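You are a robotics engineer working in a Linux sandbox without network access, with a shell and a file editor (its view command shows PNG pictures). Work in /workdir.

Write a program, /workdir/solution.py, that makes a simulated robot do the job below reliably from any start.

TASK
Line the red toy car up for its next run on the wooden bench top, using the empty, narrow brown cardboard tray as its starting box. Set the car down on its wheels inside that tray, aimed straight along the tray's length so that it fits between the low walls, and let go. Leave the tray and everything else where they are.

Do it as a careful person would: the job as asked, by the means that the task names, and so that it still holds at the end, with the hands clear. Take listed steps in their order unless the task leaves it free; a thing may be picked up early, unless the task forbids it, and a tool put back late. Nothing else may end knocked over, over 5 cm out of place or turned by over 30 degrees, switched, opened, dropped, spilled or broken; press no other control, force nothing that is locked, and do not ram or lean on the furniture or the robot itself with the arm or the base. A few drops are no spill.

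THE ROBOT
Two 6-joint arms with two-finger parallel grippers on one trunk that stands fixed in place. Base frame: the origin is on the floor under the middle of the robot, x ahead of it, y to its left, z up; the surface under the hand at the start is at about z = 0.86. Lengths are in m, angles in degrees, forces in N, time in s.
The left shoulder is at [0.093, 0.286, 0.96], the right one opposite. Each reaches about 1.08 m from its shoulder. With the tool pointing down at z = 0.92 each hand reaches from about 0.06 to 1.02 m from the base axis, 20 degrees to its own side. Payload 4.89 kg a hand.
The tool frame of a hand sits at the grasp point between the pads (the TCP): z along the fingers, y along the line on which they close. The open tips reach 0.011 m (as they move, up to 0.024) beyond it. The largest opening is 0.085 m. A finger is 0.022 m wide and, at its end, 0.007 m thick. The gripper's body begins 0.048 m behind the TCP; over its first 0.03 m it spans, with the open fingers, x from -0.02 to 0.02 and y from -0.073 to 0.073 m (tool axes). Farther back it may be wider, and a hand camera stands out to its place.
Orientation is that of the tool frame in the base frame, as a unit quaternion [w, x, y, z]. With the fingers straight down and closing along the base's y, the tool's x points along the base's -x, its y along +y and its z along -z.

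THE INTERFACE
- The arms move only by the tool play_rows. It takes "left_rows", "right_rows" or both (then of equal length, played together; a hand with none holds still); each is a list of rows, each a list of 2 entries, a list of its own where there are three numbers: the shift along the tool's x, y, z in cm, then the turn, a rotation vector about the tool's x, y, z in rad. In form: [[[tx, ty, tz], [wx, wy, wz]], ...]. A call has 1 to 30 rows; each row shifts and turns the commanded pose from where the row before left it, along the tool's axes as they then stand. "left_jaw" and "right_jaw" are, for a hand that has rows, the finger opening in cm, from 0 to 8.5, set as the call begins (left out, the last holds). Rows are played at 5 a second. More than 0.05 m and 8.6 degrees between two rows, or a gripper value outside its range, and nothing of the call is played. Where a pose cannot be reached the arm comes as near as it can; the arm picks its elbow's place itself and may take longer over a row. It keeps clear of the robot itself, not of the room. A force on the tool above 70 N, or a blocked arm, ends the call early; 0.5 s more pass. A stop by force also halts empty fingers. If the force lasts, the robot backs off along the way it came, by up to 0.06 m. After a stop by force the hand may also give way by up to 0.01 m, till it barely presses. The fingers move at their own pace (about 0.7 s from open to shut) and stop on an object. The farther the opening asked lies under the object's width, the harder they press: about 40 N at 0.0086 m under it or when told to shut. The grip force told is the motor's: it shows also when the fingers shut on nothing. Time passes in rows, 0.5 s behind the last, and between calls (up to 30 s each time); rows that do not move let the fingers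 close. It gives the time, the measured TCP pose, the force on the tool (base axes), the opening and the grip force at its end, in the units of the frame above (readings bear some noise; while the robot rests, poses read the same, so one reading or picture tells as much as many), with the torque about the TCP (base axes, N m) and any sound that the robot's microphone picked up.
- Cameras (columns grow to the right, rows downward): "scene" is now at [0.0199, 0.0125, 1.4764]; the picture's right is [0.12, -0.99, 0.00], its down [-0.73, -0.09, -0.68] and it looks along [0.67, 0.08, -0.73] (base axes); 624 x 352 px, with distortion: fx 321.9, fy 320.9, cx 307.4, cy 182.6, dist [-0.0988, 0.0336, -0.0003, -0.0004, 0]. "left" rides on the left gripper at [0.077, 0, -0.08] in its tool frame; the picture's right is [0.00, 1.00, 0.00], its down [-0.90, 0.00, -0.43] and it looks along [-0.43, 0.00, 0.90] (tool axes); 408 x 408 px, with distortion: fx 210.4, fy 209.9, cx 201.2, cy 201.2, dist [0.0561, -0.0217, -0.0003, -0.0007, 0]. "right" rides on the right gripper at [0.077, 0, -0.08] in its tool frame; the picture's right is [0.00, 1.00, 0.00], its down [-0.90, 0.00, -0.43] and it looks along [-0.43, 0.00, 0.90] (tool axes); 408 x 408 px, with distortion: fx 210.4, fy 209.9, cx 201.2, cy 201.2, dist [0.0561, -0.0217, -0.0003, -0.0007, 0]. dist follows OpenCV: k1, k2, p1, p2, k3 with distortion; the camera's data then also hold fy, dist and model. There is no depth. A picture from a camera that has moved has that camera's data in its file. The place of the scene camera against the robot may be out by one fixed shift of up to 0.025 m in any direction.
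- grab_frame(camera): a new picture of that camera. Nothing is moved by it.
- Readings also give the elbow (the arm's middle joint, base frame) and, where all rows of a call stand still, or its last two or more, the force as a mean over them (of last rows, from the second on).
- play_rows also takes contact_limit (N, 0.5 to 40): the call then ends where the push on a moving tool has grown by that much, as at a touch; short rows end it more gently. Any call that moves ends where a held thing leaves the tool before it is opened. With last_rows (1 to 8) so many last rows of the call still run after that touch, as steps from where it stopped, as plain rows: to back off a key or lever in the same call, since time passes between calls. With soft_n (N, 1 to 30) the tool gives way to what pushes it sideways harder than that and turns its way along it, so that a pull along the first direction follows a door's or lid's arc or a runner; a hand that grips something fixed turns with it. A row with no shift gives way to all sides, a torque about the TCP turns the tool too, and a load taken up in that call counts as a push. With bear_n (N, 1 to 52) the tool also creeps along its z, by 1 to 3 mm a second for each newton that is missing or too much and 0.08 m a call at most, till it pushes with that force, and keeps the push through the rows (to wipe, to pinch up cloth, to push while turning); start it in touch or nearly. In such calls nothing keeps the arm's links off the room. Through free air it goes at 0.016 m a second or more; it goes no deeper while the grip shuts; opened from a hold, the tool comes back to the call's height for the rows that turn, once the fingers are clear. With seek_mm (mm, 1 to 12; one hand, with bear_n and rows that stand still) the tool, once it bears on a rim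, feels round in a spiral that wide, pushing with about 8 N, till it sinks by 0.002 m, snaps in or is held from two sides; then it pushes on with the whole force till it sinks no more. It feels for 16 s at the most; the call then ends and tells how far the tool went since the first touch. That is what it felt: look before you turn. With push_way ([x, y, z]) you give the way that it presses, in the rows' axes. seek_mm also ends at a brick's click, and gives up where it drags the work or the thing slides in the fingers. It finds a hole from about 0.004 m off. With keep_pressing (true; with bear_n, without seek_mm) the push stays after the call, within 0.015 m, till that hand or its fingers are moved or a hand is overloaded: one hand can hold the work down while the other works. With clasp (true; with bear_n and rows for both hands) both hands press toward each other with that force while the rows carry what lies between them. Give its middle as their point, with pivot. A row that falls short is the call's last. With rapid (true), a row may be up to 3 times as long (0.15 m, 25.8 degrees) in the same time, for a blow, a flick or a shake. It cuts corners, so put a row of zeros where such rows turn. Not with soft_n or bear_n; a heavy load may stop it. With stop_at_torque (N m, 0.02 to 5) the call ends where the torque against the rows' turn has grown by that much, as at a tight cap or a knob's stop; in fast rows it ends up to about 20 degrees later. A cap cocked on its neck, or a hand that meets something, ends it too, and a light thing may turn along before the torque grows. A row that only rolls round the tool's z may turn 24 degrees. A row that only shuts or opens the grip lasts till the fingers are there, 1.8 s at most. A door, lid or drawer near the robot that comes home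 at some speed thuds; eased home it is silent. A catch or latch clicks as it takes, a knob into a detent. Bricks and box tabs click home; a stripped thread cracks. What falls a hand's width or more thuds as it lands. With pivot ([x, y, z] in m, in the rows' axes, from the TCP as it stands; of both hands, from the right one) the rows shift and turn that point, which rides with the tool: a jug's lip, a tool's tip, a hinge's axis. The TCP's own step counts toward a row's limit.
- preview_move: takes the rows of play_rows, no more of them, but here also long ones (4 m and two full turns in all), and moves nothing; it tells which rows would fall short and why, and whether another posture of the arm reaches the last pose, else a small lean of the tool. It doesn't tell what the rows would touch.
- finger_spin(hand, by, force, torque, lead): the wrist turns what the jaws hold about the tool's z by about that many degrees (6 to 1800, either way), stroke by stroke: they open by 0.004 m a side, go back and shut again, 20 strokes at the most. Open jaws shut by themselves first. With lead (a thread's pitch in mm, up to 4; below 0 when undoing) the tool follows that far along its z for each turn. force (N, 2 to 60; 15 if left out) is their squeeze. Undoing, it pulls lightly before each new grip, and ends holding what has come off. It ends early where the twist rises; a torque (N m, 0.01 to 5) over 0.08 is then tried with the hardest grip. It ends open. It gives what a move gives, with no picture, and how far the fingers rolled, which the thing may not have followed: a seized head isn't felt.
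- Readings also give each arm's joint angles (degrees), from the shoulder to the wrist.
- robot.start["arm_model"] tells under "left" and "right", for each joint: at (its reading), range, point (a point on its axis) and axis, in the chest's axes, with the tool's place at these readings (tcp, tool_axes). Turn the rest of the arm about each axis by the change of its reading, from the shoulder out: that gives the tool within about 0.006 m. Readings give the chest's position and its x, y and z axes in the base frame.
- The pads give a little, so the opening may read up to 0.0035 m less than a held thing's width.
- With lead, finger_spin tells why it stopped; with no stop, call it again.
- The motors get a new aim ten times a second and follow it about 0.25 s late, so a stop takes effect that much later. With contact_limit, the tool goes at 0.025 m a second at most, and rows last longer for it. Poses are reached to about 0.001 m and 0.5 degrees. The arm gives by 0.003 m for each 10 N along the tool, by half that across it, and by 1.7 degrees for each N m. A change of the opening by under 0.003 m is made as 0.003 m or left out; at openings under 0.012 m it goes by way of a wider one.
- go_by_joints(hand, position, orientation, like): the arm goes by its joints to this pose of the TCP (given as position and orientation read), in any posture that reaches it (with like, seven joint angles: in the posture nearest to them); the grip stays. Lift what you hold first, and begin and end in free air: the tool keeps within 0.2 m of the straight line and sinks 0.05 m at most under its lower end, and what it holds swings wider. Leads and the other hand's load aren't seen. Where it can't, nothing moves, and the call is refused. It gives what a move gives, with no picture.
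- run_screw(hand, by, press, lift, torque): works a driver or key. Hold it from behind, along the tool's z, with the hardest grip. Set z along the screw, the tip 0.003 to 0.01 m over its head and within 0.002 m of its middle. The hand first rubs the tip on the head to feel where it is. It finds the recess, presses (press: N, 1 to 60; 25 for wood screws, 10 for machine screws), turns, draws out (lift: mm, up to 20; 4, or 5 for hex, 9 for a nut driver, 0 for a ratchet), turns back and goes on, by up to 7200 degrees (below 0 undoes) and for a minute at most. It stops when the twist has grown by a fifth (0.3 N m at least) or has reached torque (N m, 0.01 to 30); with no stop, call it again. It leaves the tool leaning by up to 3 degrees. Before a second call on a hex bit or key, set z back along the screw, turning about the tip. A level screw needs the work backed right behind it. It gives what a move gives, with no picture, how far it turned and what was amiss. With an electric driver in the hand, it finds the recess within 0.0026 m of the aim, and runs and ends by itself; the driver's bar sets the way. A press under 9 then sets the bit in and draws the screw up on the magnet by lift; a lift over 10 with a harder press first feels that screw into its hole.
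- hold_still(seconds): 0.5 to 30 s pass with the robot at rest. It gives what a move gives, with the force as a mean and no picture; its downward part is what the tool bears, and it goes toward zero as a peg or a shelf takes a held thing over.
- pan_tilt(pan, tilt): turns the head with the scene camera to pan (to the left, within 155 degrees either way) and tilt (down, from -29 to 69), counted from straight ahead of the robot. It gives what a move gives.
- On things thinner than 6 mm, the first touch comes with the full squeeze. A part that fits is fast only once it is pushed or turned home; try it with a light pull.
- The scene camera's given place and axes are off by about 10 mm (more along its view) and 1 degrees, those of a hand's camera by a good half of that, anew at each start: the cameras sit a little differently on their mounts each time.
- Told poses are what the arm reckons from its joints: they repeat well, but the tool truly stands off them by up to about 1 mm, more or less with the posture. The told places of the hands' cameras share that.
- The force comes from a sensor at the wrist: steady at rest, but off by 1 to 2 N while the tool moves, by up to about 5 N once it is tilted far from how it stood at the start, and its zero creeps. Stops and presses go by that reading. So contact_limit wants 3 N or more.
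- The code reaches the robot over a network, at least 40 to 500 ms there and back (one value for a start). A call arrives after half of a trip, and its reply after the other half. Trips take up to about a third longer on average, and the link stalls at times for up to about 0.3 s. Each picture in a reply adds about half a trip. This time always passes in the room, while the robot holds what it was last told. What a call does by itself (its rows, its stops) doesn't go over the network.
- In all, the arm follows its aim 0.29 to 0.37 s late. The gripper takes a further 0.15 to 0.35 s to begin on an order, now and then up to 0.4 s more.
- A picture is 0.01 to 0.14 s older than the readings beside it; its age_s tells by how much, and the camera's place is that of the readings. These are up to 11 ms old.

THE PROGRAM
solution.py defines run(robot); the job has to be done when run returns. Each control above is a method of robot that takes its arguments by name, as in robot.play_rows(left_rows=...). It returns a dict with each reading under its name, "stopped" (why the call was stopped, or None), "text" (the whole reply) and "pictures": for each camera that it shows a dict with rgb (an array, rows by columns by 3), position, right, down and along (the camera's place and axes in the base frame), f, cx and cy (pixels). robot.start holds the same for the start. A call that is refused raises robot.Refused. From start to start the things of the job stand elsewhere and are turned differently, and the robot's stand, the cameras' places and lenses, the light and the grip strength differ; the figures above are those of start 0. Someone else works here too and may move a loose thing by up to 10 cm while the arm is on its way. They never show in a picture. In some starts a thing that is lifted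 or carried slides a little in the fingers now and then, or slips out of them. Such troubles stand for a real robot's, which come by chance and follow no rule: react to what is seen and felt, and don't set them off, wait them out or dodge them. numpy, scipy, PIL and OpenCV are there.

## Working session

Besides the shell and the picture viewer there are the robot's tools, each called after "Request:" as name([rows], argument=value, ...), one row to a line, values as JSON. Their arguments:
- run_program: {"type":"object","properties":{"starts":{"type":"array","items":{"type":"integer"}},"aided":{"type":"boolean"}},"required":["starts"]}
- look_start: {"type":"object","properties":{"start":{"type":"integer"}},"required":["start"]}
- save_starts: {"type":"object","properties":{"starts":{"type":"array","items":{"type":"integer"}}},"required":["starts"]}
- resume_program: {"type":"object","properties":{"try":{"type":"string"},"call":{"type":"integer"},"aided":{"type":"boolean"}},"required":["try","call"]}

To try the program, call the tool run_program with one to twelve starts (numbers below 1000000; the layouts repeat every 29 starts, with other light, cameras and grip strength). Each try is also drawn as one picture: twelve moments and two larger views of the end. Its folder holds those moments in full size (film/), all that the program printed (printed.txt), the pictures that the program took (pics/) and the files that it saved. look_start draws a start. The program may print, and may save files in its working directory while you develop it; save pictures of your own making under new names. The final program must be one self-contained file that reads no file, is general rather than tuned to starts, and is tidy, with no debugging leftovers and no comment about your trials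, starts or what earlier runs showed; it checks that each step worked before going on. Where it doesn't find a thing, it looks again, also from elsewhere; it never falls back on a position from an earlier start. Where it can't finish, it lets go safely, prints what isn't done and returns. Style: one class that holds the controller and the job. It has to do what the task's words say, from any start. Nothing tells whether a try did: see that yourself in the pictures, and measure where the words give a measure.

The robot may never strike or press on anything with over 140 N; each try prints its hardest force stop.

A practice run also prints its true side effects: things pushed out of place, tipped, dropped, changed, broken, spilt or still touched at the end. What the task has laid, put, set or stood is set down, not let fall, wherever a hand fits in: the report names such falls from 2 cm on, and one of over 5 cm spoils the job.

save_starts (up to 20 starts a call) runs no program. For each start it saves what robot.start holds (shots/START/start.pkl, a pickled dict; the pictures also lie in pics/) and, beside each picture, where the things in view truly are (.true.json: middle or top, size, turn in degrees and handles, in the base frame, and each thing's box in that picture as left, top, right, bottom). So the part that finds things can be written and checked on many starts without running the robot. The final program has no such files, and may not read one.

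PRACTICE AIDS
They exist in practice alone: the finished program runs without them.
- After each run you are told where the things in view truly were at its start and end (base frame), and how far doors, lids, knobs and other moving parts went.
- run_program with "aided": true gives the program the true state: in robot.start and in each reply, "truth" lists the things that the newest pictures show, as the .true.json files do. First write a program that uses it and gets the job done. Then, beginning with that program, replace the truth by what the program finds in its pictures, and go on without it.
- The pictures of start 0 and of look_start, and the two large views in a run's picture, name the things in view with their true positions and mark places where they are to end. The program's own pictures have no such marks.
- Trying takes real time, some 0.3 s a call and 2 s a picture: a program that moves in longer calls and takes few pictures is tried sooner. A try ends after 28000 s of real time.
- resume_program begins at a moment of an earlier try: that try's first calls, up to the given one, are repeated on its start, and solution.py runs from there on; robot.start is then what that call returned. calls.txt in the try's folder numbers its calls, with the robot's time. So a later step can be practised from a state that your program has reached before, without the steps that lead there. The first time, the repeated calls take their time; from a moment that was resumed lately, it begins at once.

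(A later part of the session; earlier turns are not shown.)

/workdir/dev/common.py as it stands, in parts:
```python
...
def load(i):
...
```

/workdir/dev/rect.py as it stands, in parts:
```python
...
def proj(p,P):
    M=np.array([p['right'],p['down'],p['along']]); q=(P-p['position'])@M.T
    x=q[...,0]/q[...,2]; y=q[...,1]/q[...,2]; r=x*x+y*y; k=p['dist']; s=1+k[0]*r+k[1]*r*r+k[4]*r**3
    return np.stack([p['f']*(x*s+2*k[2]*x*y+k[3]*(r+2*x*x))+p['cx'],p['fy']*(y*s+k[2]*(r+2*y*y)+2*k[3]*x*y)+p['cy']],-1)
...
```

Request:
run_program(starts=[1,2,4,5,6,7,9,10,11,12], aided=true)

```text
start 1: the program ran to its end; ended at 38 s after 25 calls; force stops 0; side effects: none; picture: runs/006_start1/film.png
truly, at the start (base frame, m): toy car middle [0.847, 0.014, 0.891], turned 72.0 degrees; egg tray top [0.706, 0.182, 0.864], turned 134.0 degrees; sponge middle [0.61, -0.2, 0.876]; egg tray middle [0.706, 0.182, 0.871], turned 134.0 degrees; egg boiler lid middle [0.813, -0.262, 0.974], turned to -0.0 degrees (shut 0.0, open 105.0); egg boiler start button middle [0.753, -0.185, 0.894], slid to -0.0 (shut 0.0, open 0.002); rubber duck middle [0.559, 0.063, 0.898], turned 135.0 degrees; egg boiler middle [0.813, -0.262, 0.897], turned -135.0 degrees
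truly, at the end (base frame, m): toy car middle [0.708, 0.182, 0.895], turned 134.0 degrees; egg tray top [0.706, 0.182, 0.864], turned 134.0 degrees; egg tray middle [0.706, 0.182, 0.871], turned 134.0 degrees; rubber duck middle [0.559, 0.063, 0.898], turned 135.0 degrees; sponge middle [0.61, -0.2, 0.876]; right bench top drawer middle [0.727, -0.083, 0.704], slid to 0.0 (shut 0.0, open 0.52)
truly, parts that move: egg boiler lid turns from 0 (shut) to 105 (open) degrees: -0 at the start, -0 to -0 on the way, -0 at the end; egg boiler start button slides from 0 (shut) to 2 (open) mm: -0 at the start, -0 to -0 on the way, -0 at the end; right bench top drawer slides from 0 (shut) to 520 (open) mm: 0 at the start, 0 to 0 on the way, 0 at the end
plan 4 left 0 0 0
  shut gap 0.0381 [ 0. -0. 15.] yaw 0 tilt 0 z 0.891
  lift gap 0.0381 [-0. -0. 15.] yaw 0 tilt 1 z 0.926
  hover gap 0.0381 [ 2. -1. 23.] yaw 0 tilt 2 z 0.919
  down gap 0.0381 [ 1. -1. 23.] yaw 0 tilt 1 z 0.896
  contact dz 0.0134
  end [0.002 0.    0.   ] 0 0.895

start 2: the program ran to its end; ended at 39 s after 25 calls; force stops 0; side effects: none; picture: runs/006_start2/film.png
truly, at the start (base frame, m): toy car middle [0.959, -0.071, 0.891], turned 67.0 degrees; egg tray top [0.812, 0.144, 0.864], turned -129.0 degrees; egg boiler lid middle [0.813, -0.262, 0.974], turned to -0.0 degrees (shut 0.0, open 105.0); sponge middle [0.61, -0.2, 0.876]; egg boiler start button middle [0.753, -0.185, 0.894], slid to -0.0 (shut 0.0, open 0.002); egg boiler middle [0.813, -0.262, 0.897], turned -135.0 degrees; egg boiler plug middle [0.899, -0.489, 1.03], turned -135.0 degrees; rubber duck middle [0.61, 0.012, 0.898], turned 135.0 degrees; egg boiler cord middle [0.89, -0.44, 0.899]; lid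 middle [1.045, -0.182, 1.013], turned -135.0 degrees
truly, at the end (base frame, m): toy car middle [0.812, 0.144, 0.895], turned 50.0 degrees; egg tray top [0.812, 0.144, 0.864], turned -129.0 degrees; egg tray middle [0.812, 0.144, 0.871], turned -129.0 degrees; rubber duck middle [0.61, 0.012, 0.898], turned 135.0 degrees; egg boiler start button middle [0.753, -0.185, 0.894], slid to -0.0 (shut 0.0, open 0.002); egg boiler lid middle [0.813, -0.262, 0.974], turned to -0.0 degrees (shut 0.0, open 105.0); sponge middle [0.61, -0.2, 0.876]; right bench top drawer middle [0.727, -0.083, 0.704], slid to 0.0 (shut 0.0, open 0.52); lid middle [1.045, -0.182, 1.013], turned -135.0 degrees; egg boiler middle [0.813, -0.262, 0.897], turned -135.0 degrees; bottle of boiled water middle [1.045, -0.182, 0.939], turned -135.0 degrees; sugar cube middle [1.128, -0.083, 0.87], turned -140.0 degrees; sugar cube middle [1.148, -0.062, 0.87], turned -135.0 degrees
truly, parts that move: egg boiler lid turns from 0 (shut) to 105 (open) degrees: -0 at the start, -0 to -0 on the way, -0 at the end; egg boiler start button slides from 0 (shut) to 2 (open) mm: -0 at the start, -0 to -0 on the way, -0 at the end; right bench top drawer slides from 0 (shut) to 520 (open) mm: 0 at the start, 0 to 0 on the way, 0 at the end
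plan 26 right 180 -25 0
  shut gap 0.0381 [ 8.  0. 18.] yaw 180 tilt 0 z 0.891
  lift gap 0.0381 [ 9. -1. 18.] yaw 180 tilt 0 z 0.926
  hover gap 0.0381 [ 9. -0. 18.] yaw 179 tilt 0 z 0.927
  down gap 0.0381 [ 9. -1. 18.] yaw 179 tilt 0 z 0.895
  contact dz 0.0045
  end [  0.   0. 179.] 0 0.895

start 4: the program ran to its end; ended at 38 s after 25 calls; force stops 0; side effects: none; picture: runs/006_start4/film.png
truly, at the start (base frame, m): toy car middle [0.919, 0.185, 0.891], turned -176.0 degrees; egg tray top [0.839, 0.308, 0.864], turned -133.0 degrees; sponge middle [0.575, -0.165, 0.876]; egg boiler start button middle [0.718, -0.149, 0.894], slid to -0.0 (shut 0.0, open 0.002); rubber duck middle [0.719, 0.111, 0.898], turned 135.0 degrees; egg boiler lid middle [0.778, -0.227, 0.974], turned to -0.0 degrees (shut 0.0, open 105.0); egg boiler middle [0.778, -0.226, 0.897], turned -135.0 degrees
truly, at the end (base frame, m): toy car middle [0.839, 0.307, 0.895], turned -133.0 degrees; egg tray middle [0.839, 0.308, 0.871], turned -133.0 degrees; rubber duck middle [0.719, 0.111, 0.898], turned 135.0 degrees; kitchen scale middle [1.082, 0.417, 0.869], turned 135.0 degrees; kitchen scale tare button middle [1.104, 0.517, 0.879], slid to -0.0 (shut 0.0, open 0.002); china bowl middle [1.194, 0.206, 0.888], turned 135.0 degrees; buckwheat dispenser crank middle [1.219, 0.126, 1.065], turned to 0.0 degrees (shut 0.0, open 360.0); sponge middle [0.575, -0.165, 0.876]
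truly, parts that move: egg boiler start button slides from 0 (shut) to 2 (open) mm: -0 at the start, -0 to -0 on the way, -0 at the end; egg boiler lid turns from 0 (shut) to 105 (open) degrees: -0 at the start, -0 to -0 on the way, -0 at the end; kitchen scale tare button slides from 0 (shut) to 2 (open) mm: -0 at the start, -0 to -0 on the way, -0 at the end; buckwheat dispenser crank turns from 0 (shut) to 360 (open) degrees: 0 at the start, 0 to 0 on the way, 0 at the end; right bench top drawer slides from 0 (shut) to 520 (open) mm: 0 at the start, 0 to 0 on the way, 0 at the end
plan 4 left 180 0 180
  shut gap 0.038 [-0. -1. 15.] yaw 180 tilt 0 z 0.891
  lift gap 0.038 [-1. -1. 15.] yaw 180 tilt 0 z 0.927
  hover gap 0.038 [ 0. -1. 22.] yaw -180 tilt 3 z 0.919
  down gap 0.038 [ 0. -0. 22.] yaw -180 tilt 2 z 0.897
  contact dz 0.0132
  end [ 0.    -0.001  0.   ] 0 0.895

start 5: the program ran to its end; ended at 46 s after 25 calls; force stops 0; side effects: none; picture: runs/006_start5/film.png
truly, at the start (base frame, m): toy car middle [0.87, 0.013, 0.891], turned 154.0 degrees; egg tray top [0.756, 0.163, 0.864], turned 81.0 degrees; sponge middle [0.61, -0.2, 0.876]; rubber duck middle [0.566, 0.057, 0.898], turned 135.0 degrees; egg boiler start button middle [0.753, -0.185, 0.894], slid to -0.0 (shut 0.0, open 0.002); egg boiler lid middle [0.813, -0.262, 0.974], turned to -0.0 degrees (shut 0.0, open 105.0); egg tray middle [0.756, 0.163, 0.871], turned 81.0 degrees; egg boiler middle [0.813, -0.262, 0.897], turned -135.0 degrees; right bench top drawer middle [0.727, -0.083, 0.704], slid to 0.0 (shut 0.0, open 0.52)
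truly, at the end (base frame, m): toy car middle [0.756, 0.163, 0.895], turned 81.0 degrees; egg tray top [0.756, 0.163, 0.864], turned 81.0 degrees; egg tray middle [0.756, 0.163, 0.871], turned 81.0 degrees; rubber duck middle [0.566, 0.057, 0.898], turned 135.0 degrees; egg boiler start button middle [0.753, -0.185, 0.894], slid to -0.0 (shut 0.0, open 0.002); right bench top drawer middle [0.727, -0.083, 0.704], slid to 0.0 (shut 0.0, open 0.52); sponge middle [0.61, -0.2, 0.876]; egg boiler lid middle [0.813, -0.262, 0.974], turned to -0.0 degrees (shut 0.0, open 105.0)
truly, parts that move: egg boiler start button slides from 0 (shut) to 2 (open) mm: -0 at the start, -0 to -0 on the way, -0 at the end; egg boiler lid turns from 0 (shut) to 105 (open) degrees: -0 at the start, -0 to -0 on the way, -0 at the end; right bench top drawer slides from 0 (shut) to 520 (open) mm: 0 at the start, 0 to 0 on the way, 0 at the end
plan 12 left 180 5 180
  shut gap 0.038 [-1. -0. 15.] yaw -180 tilt 0 z 0.891
  lift gap 0.038 [-1.  0. 15.] yaw -180 tilt 0 z 0.927
  hover gap 0.038 [-0.  0. 15.] yaw -179 tilt 0 z 0.927
  down gap 0.038 [-2.  0. 16.] yaw -180 tilt 0 z 0.895
  contact dz 0.0037
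  end [0. 0. 0.] 0 0.895

start 6: the program ran to its end; ended at 33 s after 25 calls; force stops 0; side effects: none; picture: runs/006_start6/film.png
truly, at the start (base frame, m): toy car middle [0.984, -0.013, 0.891], turned 17.0 degrees; egg tray top [0.876, 0.112, 0.864], turned 25.0 degrees; sponge middle [0.61, -0.2, 0.876]; egg boiler lid middle [0.813, -0.262, 0.974], turned to -0.0 degrees (shut 0.0, open 105.0); egg boiler start button middle [0.753, -0.185, 0.894], slid to -0.0 (shut 0.0, open 0.002); rubber duck middle [0.689, -0.067, 0.898], turned 135.0 degrees; egg boiler middle [0.813, -0.262, 0.897], turned -135.0 degrees; egg boiler plug middle [0.899, -0.489, 1.03], turned -135.0 degrees
truly, at the end (base frame, m): toy car middle [0.876, 0.112, 0.895], turned 25.0 degrees; egg tray top [0.876, 0.112, 0.864], turned 25.0 degrees; egg tray middle [0.876, 0.112, 0.871], turned 25.0 degrees; rubber duck middle [0.689, -0.067, 0.898], turned 135.0 degrees; egg boiler start button middle [0.753, -0.185, 0.894], slid to -0.0 (shut 0.0, open 0.002); egg boiler lid middle [0.813, -0.262, 0.974], turned to -0.0 degrees (shut 0.0, open 105.0); lid middle [1.045, -0.182, 1.013], turned -135.0 degrees; bottle of boiled water middle [1.045, -0.182, 0.939], turned -135.0 degrees; sponge middle [0.61, -0.2, 0.876]; egg boiler middle [0.813, -0.262, 0.897], turned -135.0 degrees; right bench top drawer middle [0.727, -0.083, 0.704], slid to 0.0 (shut 0.0, open 0.52); sugar cube middle [1.128, -0.083, 0.87], turned -140.0 degrees; sugar cube middle [1.148, -0.062, 0.87], turned -135.0 degrees; sugar cube middle [1.168, -0.039, 0.87], turned -139.0 degrees; sugar cube middle [1.146, -0.1, 0.87], turned -134.0 degrees; sugar cube middle [1.166, -0.078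, 0.87], turned -133.0 degrees
truly, parts that move: egg boiler lid turns from 0 (shut) to 105 (open) degrees: -0 at the start, -0 to -0 on the way, -0 at the end; egg boiler start button slides from 0 (shut) to 2 (open) mm: -0 at the start, -0 to -0 on the way, -0 at the end; right bench top drawer slides from 0 (shut) to 520 (open) mm: 0 at the start, 0 to 0 on the way, 0 at the end
plan 43 right 0 30 0
ERR [-0.0004 -0.0016  0.0012 -0.142   0.1576]
  shut gap 0.0379 [-10.   0.  18.] yaw 1 tilt 0 z 0.891
  lift gap 0.0379 [-9. -0. 18.] yaw 0 tilt 0 z 0.926
  hover gap 0.0379 [-9.  0. 17.] yaw 1 tilt 0 z 0.928
  down gap 0.0379 [-9. -0. 18.] yaw 0 tilt 0 z 0.895
  contact dz 0.004
  end [0. 0. 0.] 0 0.895

start 7: the program ran to its end; ended at 35 s after 25 calls; force stops 0; side effects: none; picture: runs/006_start7/film.png
truly, at the start (base frame, m): toy car middle [0.812, 0.06, 0.891], turned 3.0 degrees; egg tray top [0.676, 0.228, 0.864], turned 133.0 degrees; sponge middle [0.575, -0.165, 0.876]; rubber duck middle [0.534, 0.088, 0.898], turned 135.0 degrees; egg boiler start button middle [0.718, -0.149, 0.894], slid to -0.0 (shut 0.0, open 0.002); egg tray middle [0.676, 0.228, 0.871], turned 133.0 degrees; egg boiler lid middle [0.778, -0.227, 0.974], turned to -0.0 degrees (shut 0.0, open 105.0)
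truly, at the end (base frame, m): toy car middle [0.676, 0.226, 0.895], turned -47.0 degrees; egg tray top [0.676, 0.228, 0.864], turned 133.0 degrees; egg tray middle [0.676, 0.228, 0.871], turned 133.0 degrees; rubber duck middle [0.534, 0.088, 0.898], turned 135.0 degrees; sponge middle [0.575, -0.165, 0.876]; right bench top drawer middle [0.691, -0.048, 0.704], slid to 0.0 (shut 0.0, open 0.52)
truly, parts that move: egg boiler start button slides from 0 (shut) to 2 (open) mm: -0 at the start, -0 to -0 on the way, -0 at the end; egg boiler lid turns from 0 (shut) to 105 (open) degrees: -0 at the start, -0 to -0 on the way, -0 at the end; right bench top drawer slides from 0 (shut) to 520 (open) mm: 0 at the start, 0 to 0 on the way, 0 at the end
plan 4 left 0 0 180
  shut gap 0.038 [-0. -0. 15.] yaw 0 tilt 0 z 0.891
  lift gap 0.038 [-0. -1. 14.] yaw 0 tilt 0 z 0.927
  hover gap 0.038 [-1.  0. 15.] yaw 0 tilt 1 z 0.929
  down gap 0.038 [-1. -1. 15.] yaw 0 tilt 0 z 0.895
  contact dz 0.0039
  end [ 0.0e+00 -2.0e-03 -1.8e+02] 0 0.895

start 9: the program crashed; ended at 54 s after 45 calls; force stops 0; side effects: egg tray was pushed out of place; picture: runs/006_start9/film.png
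truly, at the start (base frame, m): toy car middle [0.939, -0.038, 0.891], turned -12.0 degrees; egg tray top [0.803, 0.187, 0.864], turned 16.0 degrees; sponge middle [0.61, -0.2, 0.876]; egg boiler start button middle [0.753, -0.185, 0.894], slid to -0.0 (shut 0.0, open 0.002); egg boiler lid middle [0.813, -0.262, 0.974], turned to -0.0 degrees (shut 0.0, open 105.0); rubber duck middle [0.6, 0.023, 0.898], turned 135.0 degrees; egg tray middle [0.803, 0.187, 0.871], turned 16.0 degrees; egg boiler middle [0.813, -0.262, 0.897], turned -135.0 degrees
truly, at the end (base frame, m): toy car middle [0.724, 0.296, 0.891], turned 15.0 degrees; egg tray top [0.46, 0.411, 0.004], turned 169.0 degrees; rubber duck middle [0.6, 0.023, 0.898], turned 135.0 degrees
truly, parts that move: egg boiler start button slides from 0 (shut) to 2 (open) mm: -0 at the start, -0 to -0 on the way, -0 at the end; egg boiler lid turns from 0 (shut) to 105 (open) degrees: -0 at the start, -0 to -0 on the way, -0 at the end; right bench top drawer slides from 0 (shut) to 520 (open) mm: 0 at the start, 0 to 0 on the way, 0 at the end; buckwheat dispenser crank turns from 0 (shut) to 360 (open) degrees: 0 at the start, 0 to 0 on the way, 0 at the end; kitchen scale tare button slides from 0 (shut) to 2 (open) mm: -0 at the start, -0 to -0 on the way, -0 at the end
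plan 22 right 180 -20 180
  shut gap 0.0381 [ 7.  0. 18.] yaw -180 tilt 0 z 0.891
  lift gap 0.0381 [ 7. -0. 18.] yaw -180 tilt 1 z 0.926
MOVED top hover [0.803, 0.187, 0.864] 16.0 -> [0.769, 0.252, 0.864] 16.0 None
  hover gap 0.0376 [14.  0. 55.] yaw 180 tilt 0 z 0.891
MOVED top hover [0.769, 0.252, 0.864] 16.0 -> [0.741, 0.316, 0.864] 15.0 None
  hover gap 0.0376 [15. -0. 55.] yaw 179 tilt 0 z 0.891
MOVED top hover [0.741, 0.316, 0.864] 15.0 -> [0.46, 0.411, 0.004] 169.0 None
  hover gap 0.0376 [15.  1. 54.] yaw 180 tilt 2 z 0.891
  down gap 0.0376 [15.  0. 55.] yaw 180 tilt 1 z 0.891
  contact dz 0.0372
  end [ 2.64e-01 -1.15e-01 -1.54e+02] 1 0.891
plan 2 left 0 0 180
ERR [ -0.1024   0.0513  -0.0186 -12.0712   1.3828]
ERR [ -0.1024   0.0512   0.0515 -12.0724   1.3802]
ERR [ -0.1024   0.0512   0.1215 -12.0724   1.3802]
  shut gap 0.0 [-99. -56. 136.] yaw 12 tilt 1 z 0.891
ERR [ -0.1021   0.0514   0.0852 -12.0784   1.4927]
  lift gap 0.0 [-99. -57. 136.] yaw 12 tilt 1 z 0.891
ERR [ 0.1619 -0.0636  0.0852 13.9216  1.4927]
  hover gap 0.0 [-99. -57. 136.] yaw 12 tilt 1 z 0.891
Traceback (most recent call last):
  File "solution.py", line 96, in run
    try: job(j)
         ~~~^^^
  File "solution.py", line 119, in job
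    j.move(h,P-[0,0,.042,0,0],.003,contact_limit=5); j.snap(h,'down'); rel('down'); print('  contact dz',round(j.pose(h)[2]-P[2]+.036,4))
    ~~~~~~^^^^^^^^^^^^^^^^^^^^^^^^^^^^^^^^^^^^^^^^^
  File "solution.py", line 58, in move
    s.state=s.robot.play_rows(**{h+'_rows':s.rows(h,path[i:i+30])},**kw)
            ~~~~~~~~~~~~~~~~~^^^^^^^^^^^^^^^^^^^^^^^^^^^^^^^^^^^^^^^^^^^
Refused: row 1 steps farther than a row can; nothing moved

start 10: the program ran to its end; ended at 30 s after 25 calls; force stops 0; side effects: none; picture: runs/006_start10/film.png
truly, at the start (base frame, m): toy car middle [0.798, 0.001, 0.891], turned 48.0 degrees; egg tray top [0.668, 0.231, 0.864], turned -172.0 degrees; sponge middle [0.575, -0.165, 0.876]; egg boiler lid middle [0.778, -0.227, 0.974], turned to -0.0 degrees (shut 0.0, open 105.0); egg boiler start button middle [0.718, -0.149, 0.894], slid to -0.0 (shut 0.0, open 0.002); rubber duck middle [0.594, 0.028, 0.898], turned 135.0 degrees; egg boiler middle [0.778, -0.226, 0.897], turned -135.0 degrees; egg tray middle [0.668, 0.231, 0.871], turned -172.0 degrees
truly, at the end (base frame, m): toy car middle [0.668, 0.23, 0.895], turned 8.0 degrees; egg tray middle [0.668, 0.231, 0.871], turned -172.0 degrees; rubber duck middle [0.594, 0.028, 0.898], turned 135.0 degrees; egg boiler start button middle [0.718, -0.149, 0.894], slid to -0.0 (shut 0.0, open 0.002); sponge middle [0.575, -0.165, 0.876]; right bench top drawer middle [0.691, -0.048, 0.704], slid to 0.0 (shut 0.0, open 0.52)
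truly, parts that move: egg boiler lid turns from 0 (shut) to 105 (open) degrees: -0 at the start, -0 to -0 on the way, -0 at the end; egg boiler start button slides from 0 (shut) to 2 (open) mm: -0 at the start, -0 to -0 on the way, -0 at the end; right bench top drawer slides from 0 (shut) to 520 (open) mm: 0 at the start, 0 to 0 on the way, 0 at the end
plan 3 left 0 0 180
  shut gap 0.038 [ 1.  0. 15.] yaw 0 tilt 0 z 0.891
  lift gap 0.038 [ 0.  1. 15.] yaw 0 tilt 0 z 0.927
  hover gap 0.038 [ 1. -0. 15.] yaw 0 tilt 0 z 0.926
  down gap 0.038 [ 0. -1. 16.] yaw 0 tilt 0 z 0.895
  contact dz 0.0047
  end [ 0.0e+00 -1.0e-03  1.8e+02] 0 0.895

start 11: the program ran to its end; ended at 35 s after 25 calls; force stops 0; side effects: none; picture: runs/006_start11/film.png
truly, at the start (base frame, m): toy car middle [0.952, -0.098, 0.891], turned 169.0 degrees; egg tray top [0.858, 0.045, 0.864], turned -114.0 degrees; egg boiler lid middle [0.813, -0.262, 0.974], turned to -0.0 degrees (shut 0.0, open 105.0); sponge middle [0.61, -0.2, 0.876]; egg boiler start button middle [0.753, -0.185, 0.894], slid to -0.0 (shut 0.0, open 0.002); egg boiler middle [0.813, -0.262, 0.897], turned -135.0 degrees; egg boiler plug middle [0.899, -0.489, 1.03], turned -135.0 degrees; rubber duck middle [0.699, -0.077, 0.898], turned 135.0 degrees; egg boiler cord middle [0.89, -0.44, 0.899]; egg tray middle [0.858, 0.045, 0.871], turned -114.0 degrees
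truly, at the end (base frame, m): toy car middle [0.859, 0.044, 0.895], turned -114.0 degrees; egg tray top [0.858, 0.045, 0.864], turned -114.0 degrees; egg tray middle [0.858, 0.045, 0.871], turned -114.0 degrees; rubber duck middle [0.699, -0.077, 0.898], turned 135.0 degrees; egg boiler start button middle [0.753, -0.185, 0.894], slid to -0.0 (shut 0.0, open 0.002); egg boiler lid middle [0.813, -0.262, 0.974], turned to -0.0 degrees (shut 0.0, open 105.0); lid middle [1.045, -0.182, 1.013], turned -135.0 degrees; bottle of boiled water middle [1.045, -0.182, 0.939], turned -135.0 degrees; egg boiler middle [0.813, -0.262, 0.897], turned -135.0 degrees; sugar cube middle [1.128, -0.083, 0.87], turned -140.0 degrees; sponge middle [0.61, -0.2, 0.876]; sugar cube middle [1.148, -0.062, 0.87], turned -135.0 degrees; sugar cube middle [1.146, -0.1, 0.87], turned -134.0 degrees; right bench top drawer middle [0.727, -0.083, 0.704], slid to 0.0 (shut 0.0, open 0.52); sugar cube middle [1.168, -0.039, 0.87], turned -139.0 degrees; sugar cube middle [1.166, -0.078, 0.87], turned -133.0 degrees
truly, parts that move: egg boiler lid turns from 0 (shut) to 105 (open) degrees: -0 at the start, -0 to -0 on the way, -0 at the end; egg boiler start button slides from 0 (shut) to 2 (open) mm: -0 at the start, -0 to -0 on the way, -0 at the end; right bench top drawer slides from 0 (shut) to 520 (open) mm: 0 at the start, 0 to 0 on the way, 0 at the end
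plan 26 right 180 15 180
ERR [ 0.0009 -0.0019  0.0011 -0.2143 -0.1597]
  shut gap 0.038 [-7. -0. 16.] yaw 180 tilt 0 z 0.891
  lift gap 0.038 [-7. -0. 16.] yaw 180 tilt 1 z 0.927
  hover gap 0.038 [-6. -1. 17.] yaw -180 tilt 1 z 0.928
  down gap 0.038 [-5. -1. 16.] yaw -180 tilt 0 z 0.895
  contact dz 0.0034
  end [ 0.001 -0.001  0.   ] 0 0.895

start 12: the program ran to its end; ended at 35 s after 25 calls; force stops 0; side effects: none; picture: runs/006_start12/film.png
truly, at the start (base frame, m): toy car middle [0.937, -0.021, 0.891], turned -144.0 degrees; egg tray top [0.859, 0.118, 0.864], turned 78.0 degrees; sponge middle [0.61, -0.2, 0.876]; rubber duck middle [0.687, -0.064, 0.898], turned 135.0 degrees; egg boiler start button middle [0.753, -0.185, 0.894], slid to -0.0 (shut 0.0, open 0.002); egg boiler lid middle [0.813, -0.262, 0.974], turned to -0.0 degrees (shut 0.0, open 105.0); egg tray middle [0.859, 0.118, 0.871], turned 78.0 degrees
truly, at the end (base frame, m): toy car middle [0.859, 0.118, 0.895], turned -102.0 degrees; egg tray top [0.859, 0.118, 0.864], turned 78.0 degrees; egg tray middle [0.859, 0.118, 0.871], turned 78.0 degrees; rubber duck middle [0.687, -0.064, 0.898], turned 135.0 degrees; lid middle [1.045, -0.182, 1.013], turned -135.0 degrees; egg boiler lid middle [0.813, -0.262, 0.974], turned to -0.0 degrees (shut 0.0, open 105.0); bottle of boiled water middle [1.045, -0.182, 0.939], turned -135.0 degrees; egg boiler middle [0.813, -0.262, 0.897], turned -135.0 degrees; right bench top drawer middle [0.727, -0.083, 0.704], slid to 0.0 (shut 0.0, open 0.52); sponge middle [0.61, -0.2, 0.876]; sugar box middle [1.179, -0.076, 0.87], turned -135.0 degrees; buckwheat dispenser crank middle [1.254, 0.09, 1.065], turned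 to 0.0 degrees (shut 0.0, open 360.0); china bowl middle [1.229, 0.171, 0.888], turned 135.0 degrees
truly, parts that move: egg boiler start button slides from 0 (shut) to 2 (open) mm: -0 at the start, -0 to -0 on the way, -0 at the end; egg boiler lid turns from 0 (shut) to 105 (open) degrees: -0 at the start, -0 to -0 on the way, -0 at the end; right bench top drawer slides from 0 (shut) to 520 (open) mm: 0 at the start, 0 to 0 on the way, 0 at the end; buckwheat dispenser crank turns from 0 (shut) to 360 (open) degrees: 0 at the start, 0 to 0 on the way, 0 at the end
plan 28 right 0 -25 180
ERR [-0.0012 -0.0005 -0.0021  0.0838 -0.0413]
  shut gap 0.038 [ 9.  0. 17.] yaw 0 tilt 0 z 0.891
  lift gap 0.038 [ 9.  0. 17.] yaw 0 tilt 0 z 0.928
  hover gap 0.038 [ 9.  1. 16.] yaw 0 tilt 0 z 0.929
  down gap 0.038 [ 9. -0. 17.] yaw 0 tilt 0 z 0.895
  contact dz 0.003
  end [   0.    0. -180.] 0 0.895
```

```bash
cd /workdir/runs; python3 -c "
import pickle,cv2,numpy as np
rows=[]
for r in ('006_start7','006_start6','005_start22','006_start9'):
    L=pickle.load(open(r+'/log.pkl','rb')); ims=[]
    for tag in ('tray','car7','lift','hover','after'):
        e=[x for x in L if x['tag']==tag][0]
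        im=cv2.resize(e['pic']['rgb'][:,:,::-1],(320,320),interpolation=cv2.INTER_AREA); cv2.putText(im,r[9:]+' '+tag,(5,18),0,0.6,(0,0,255),2); ims.append(im)
    rows.append(np.hstack(ims))
cv2.imwrite('/tmp/a.png',np.vstack(rows))
"
```

```text
(no output)
```

View /tmp/a.png

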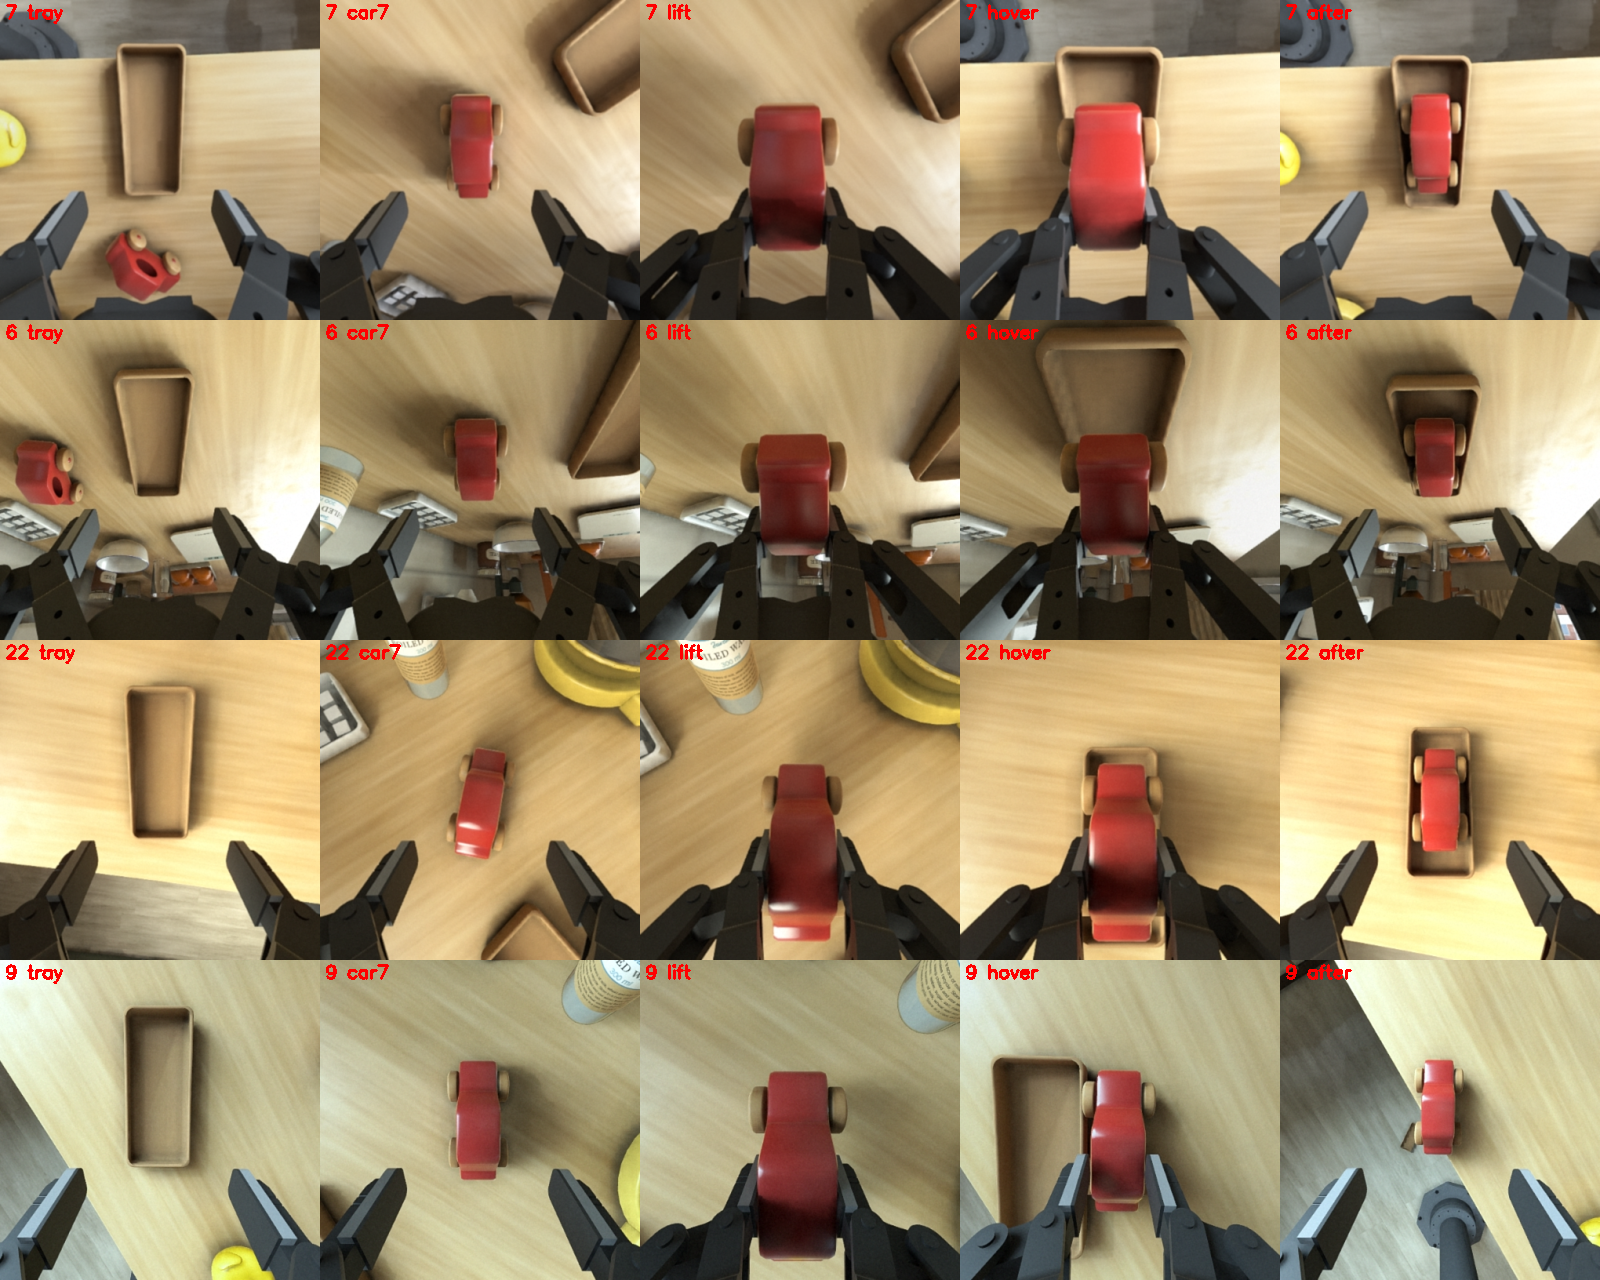

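```bash
cd /workdir/runs; python3 -c "
import pickle,cv2,numpy as np
def red(rgb):
    l=np.log(cv2.GaussianBlur(rgb.astype(np.float32),(0,0),.7)+12)
    m=l[...,0]-2*l[...,1]+l[...,2]; m=np.minimum(m,1.5*(l[...,0]-l[...,1]))
    return m,np.median(m)
ims=[];im2=[]
for r,tag in (('006_start7','lift'),('006_start6','hover'),('005_start22','hover'),('006_start4','car14'),('006_start10','head'),('006_start4','head')):
    L=pickle.load(open(r+'/log.pkl','rb')); e=[x for x in L if x['tag']==tag][0]
    rgb=e['pic']['rgb']; m,med=red(rgb); print(med)
    sl=np.s_[70:340,70:340] if tag!='head' else np.s_[20:290,170:440]
    ims.append(rgb[sl][:,:,::-1]); im2.append(cv2.applyColorMap(np.clip((m[sl]+.3)*200,0,255).astype(np.uint8),cv2.COLORMAP_TURBO))
cv2.imwrite('/tmp/a.png',np.vstack([np.hstack(ims),np.hstack(im2)]))
"
```

```text
-0.09761572
-0.14245582
-0.18717647
-0.17707753
-0.061050117
-0.09879589
```

View /tmp/a.png

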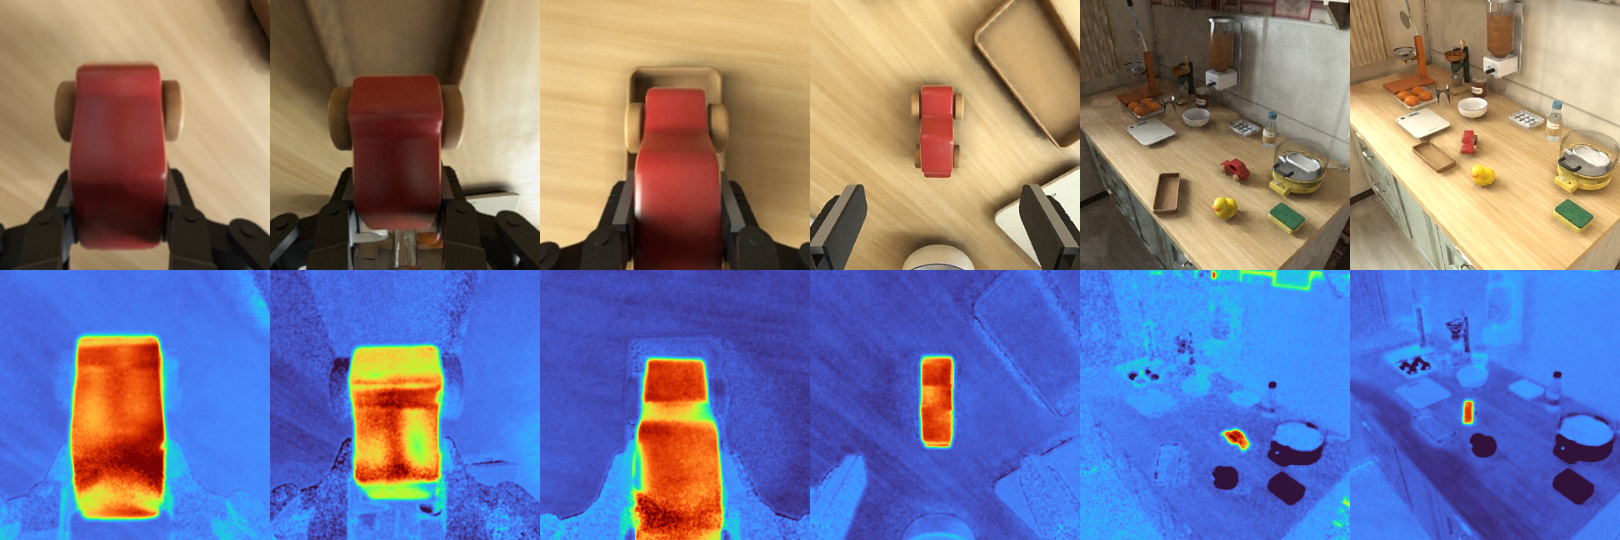

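```bash
cd /workdir/dev; cat > prof.py <<'E'
import pickle,cv2,numpy as np,glob
from scipy.spatial.transform import Rotation as Rot
exec(open('rect.py').read().split('def proj')[1].split('R=Rot')[0].join(['def proj','']))
out=[]
for r in ('006_start7','006_start6','005_start22','006_start9','006_start4','006_start10'):
    L=pickle.load(open('../runs/'+r+'/log.pkl','rb')); e=[x for x in L if x['tag']=='tray'][0]; t=e['known']['top']
    R=Rot.from_euler('z',t['yaw'],degrees=True).as_matrix(); c=np.array([*t['top'][:2],.882]); p=e['pic']
    X,Y=np.meshgrid(np.arange(-112,112,.42)/1e3,np.arange(-56,56,.42)/1e3)
    uv=proj(p,np.stack([X,Y,0*X],-1)@R.T+c).astype(np.float32)
    im=cv2.remap(p['rgb'][:,:,::-1],uv[...,0],uv[...,1],cv2.INTER_CUBIC)
    g=np.log(im.astype(float).mean(2))[:,200:330].mean(1)
    pts=np.stack([267+(g-g.max())*150+60,np.arange(len(g))],1).astype(np.int32); cv2.polylines(im,[pts],False,(255,0,0),1)
    for y in (-40,-36,36,40): cv2.line(im,(60,int((y+56)/.42)),(110,int((y+56)/.42)),(0,255,0))
    for x in (-95,-91,91,95): cv2.line(im,(int((x+112)/.42),120),(int((x+112)/.42),150),(0,255,0))
    out.append(im)
cv2.imwrite('/tmp/a.png',np.vstack([np.hstack(out[:3]),np.hstack(out[3:])]))
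E
python3 prof.py
```

```text
(no output)
```

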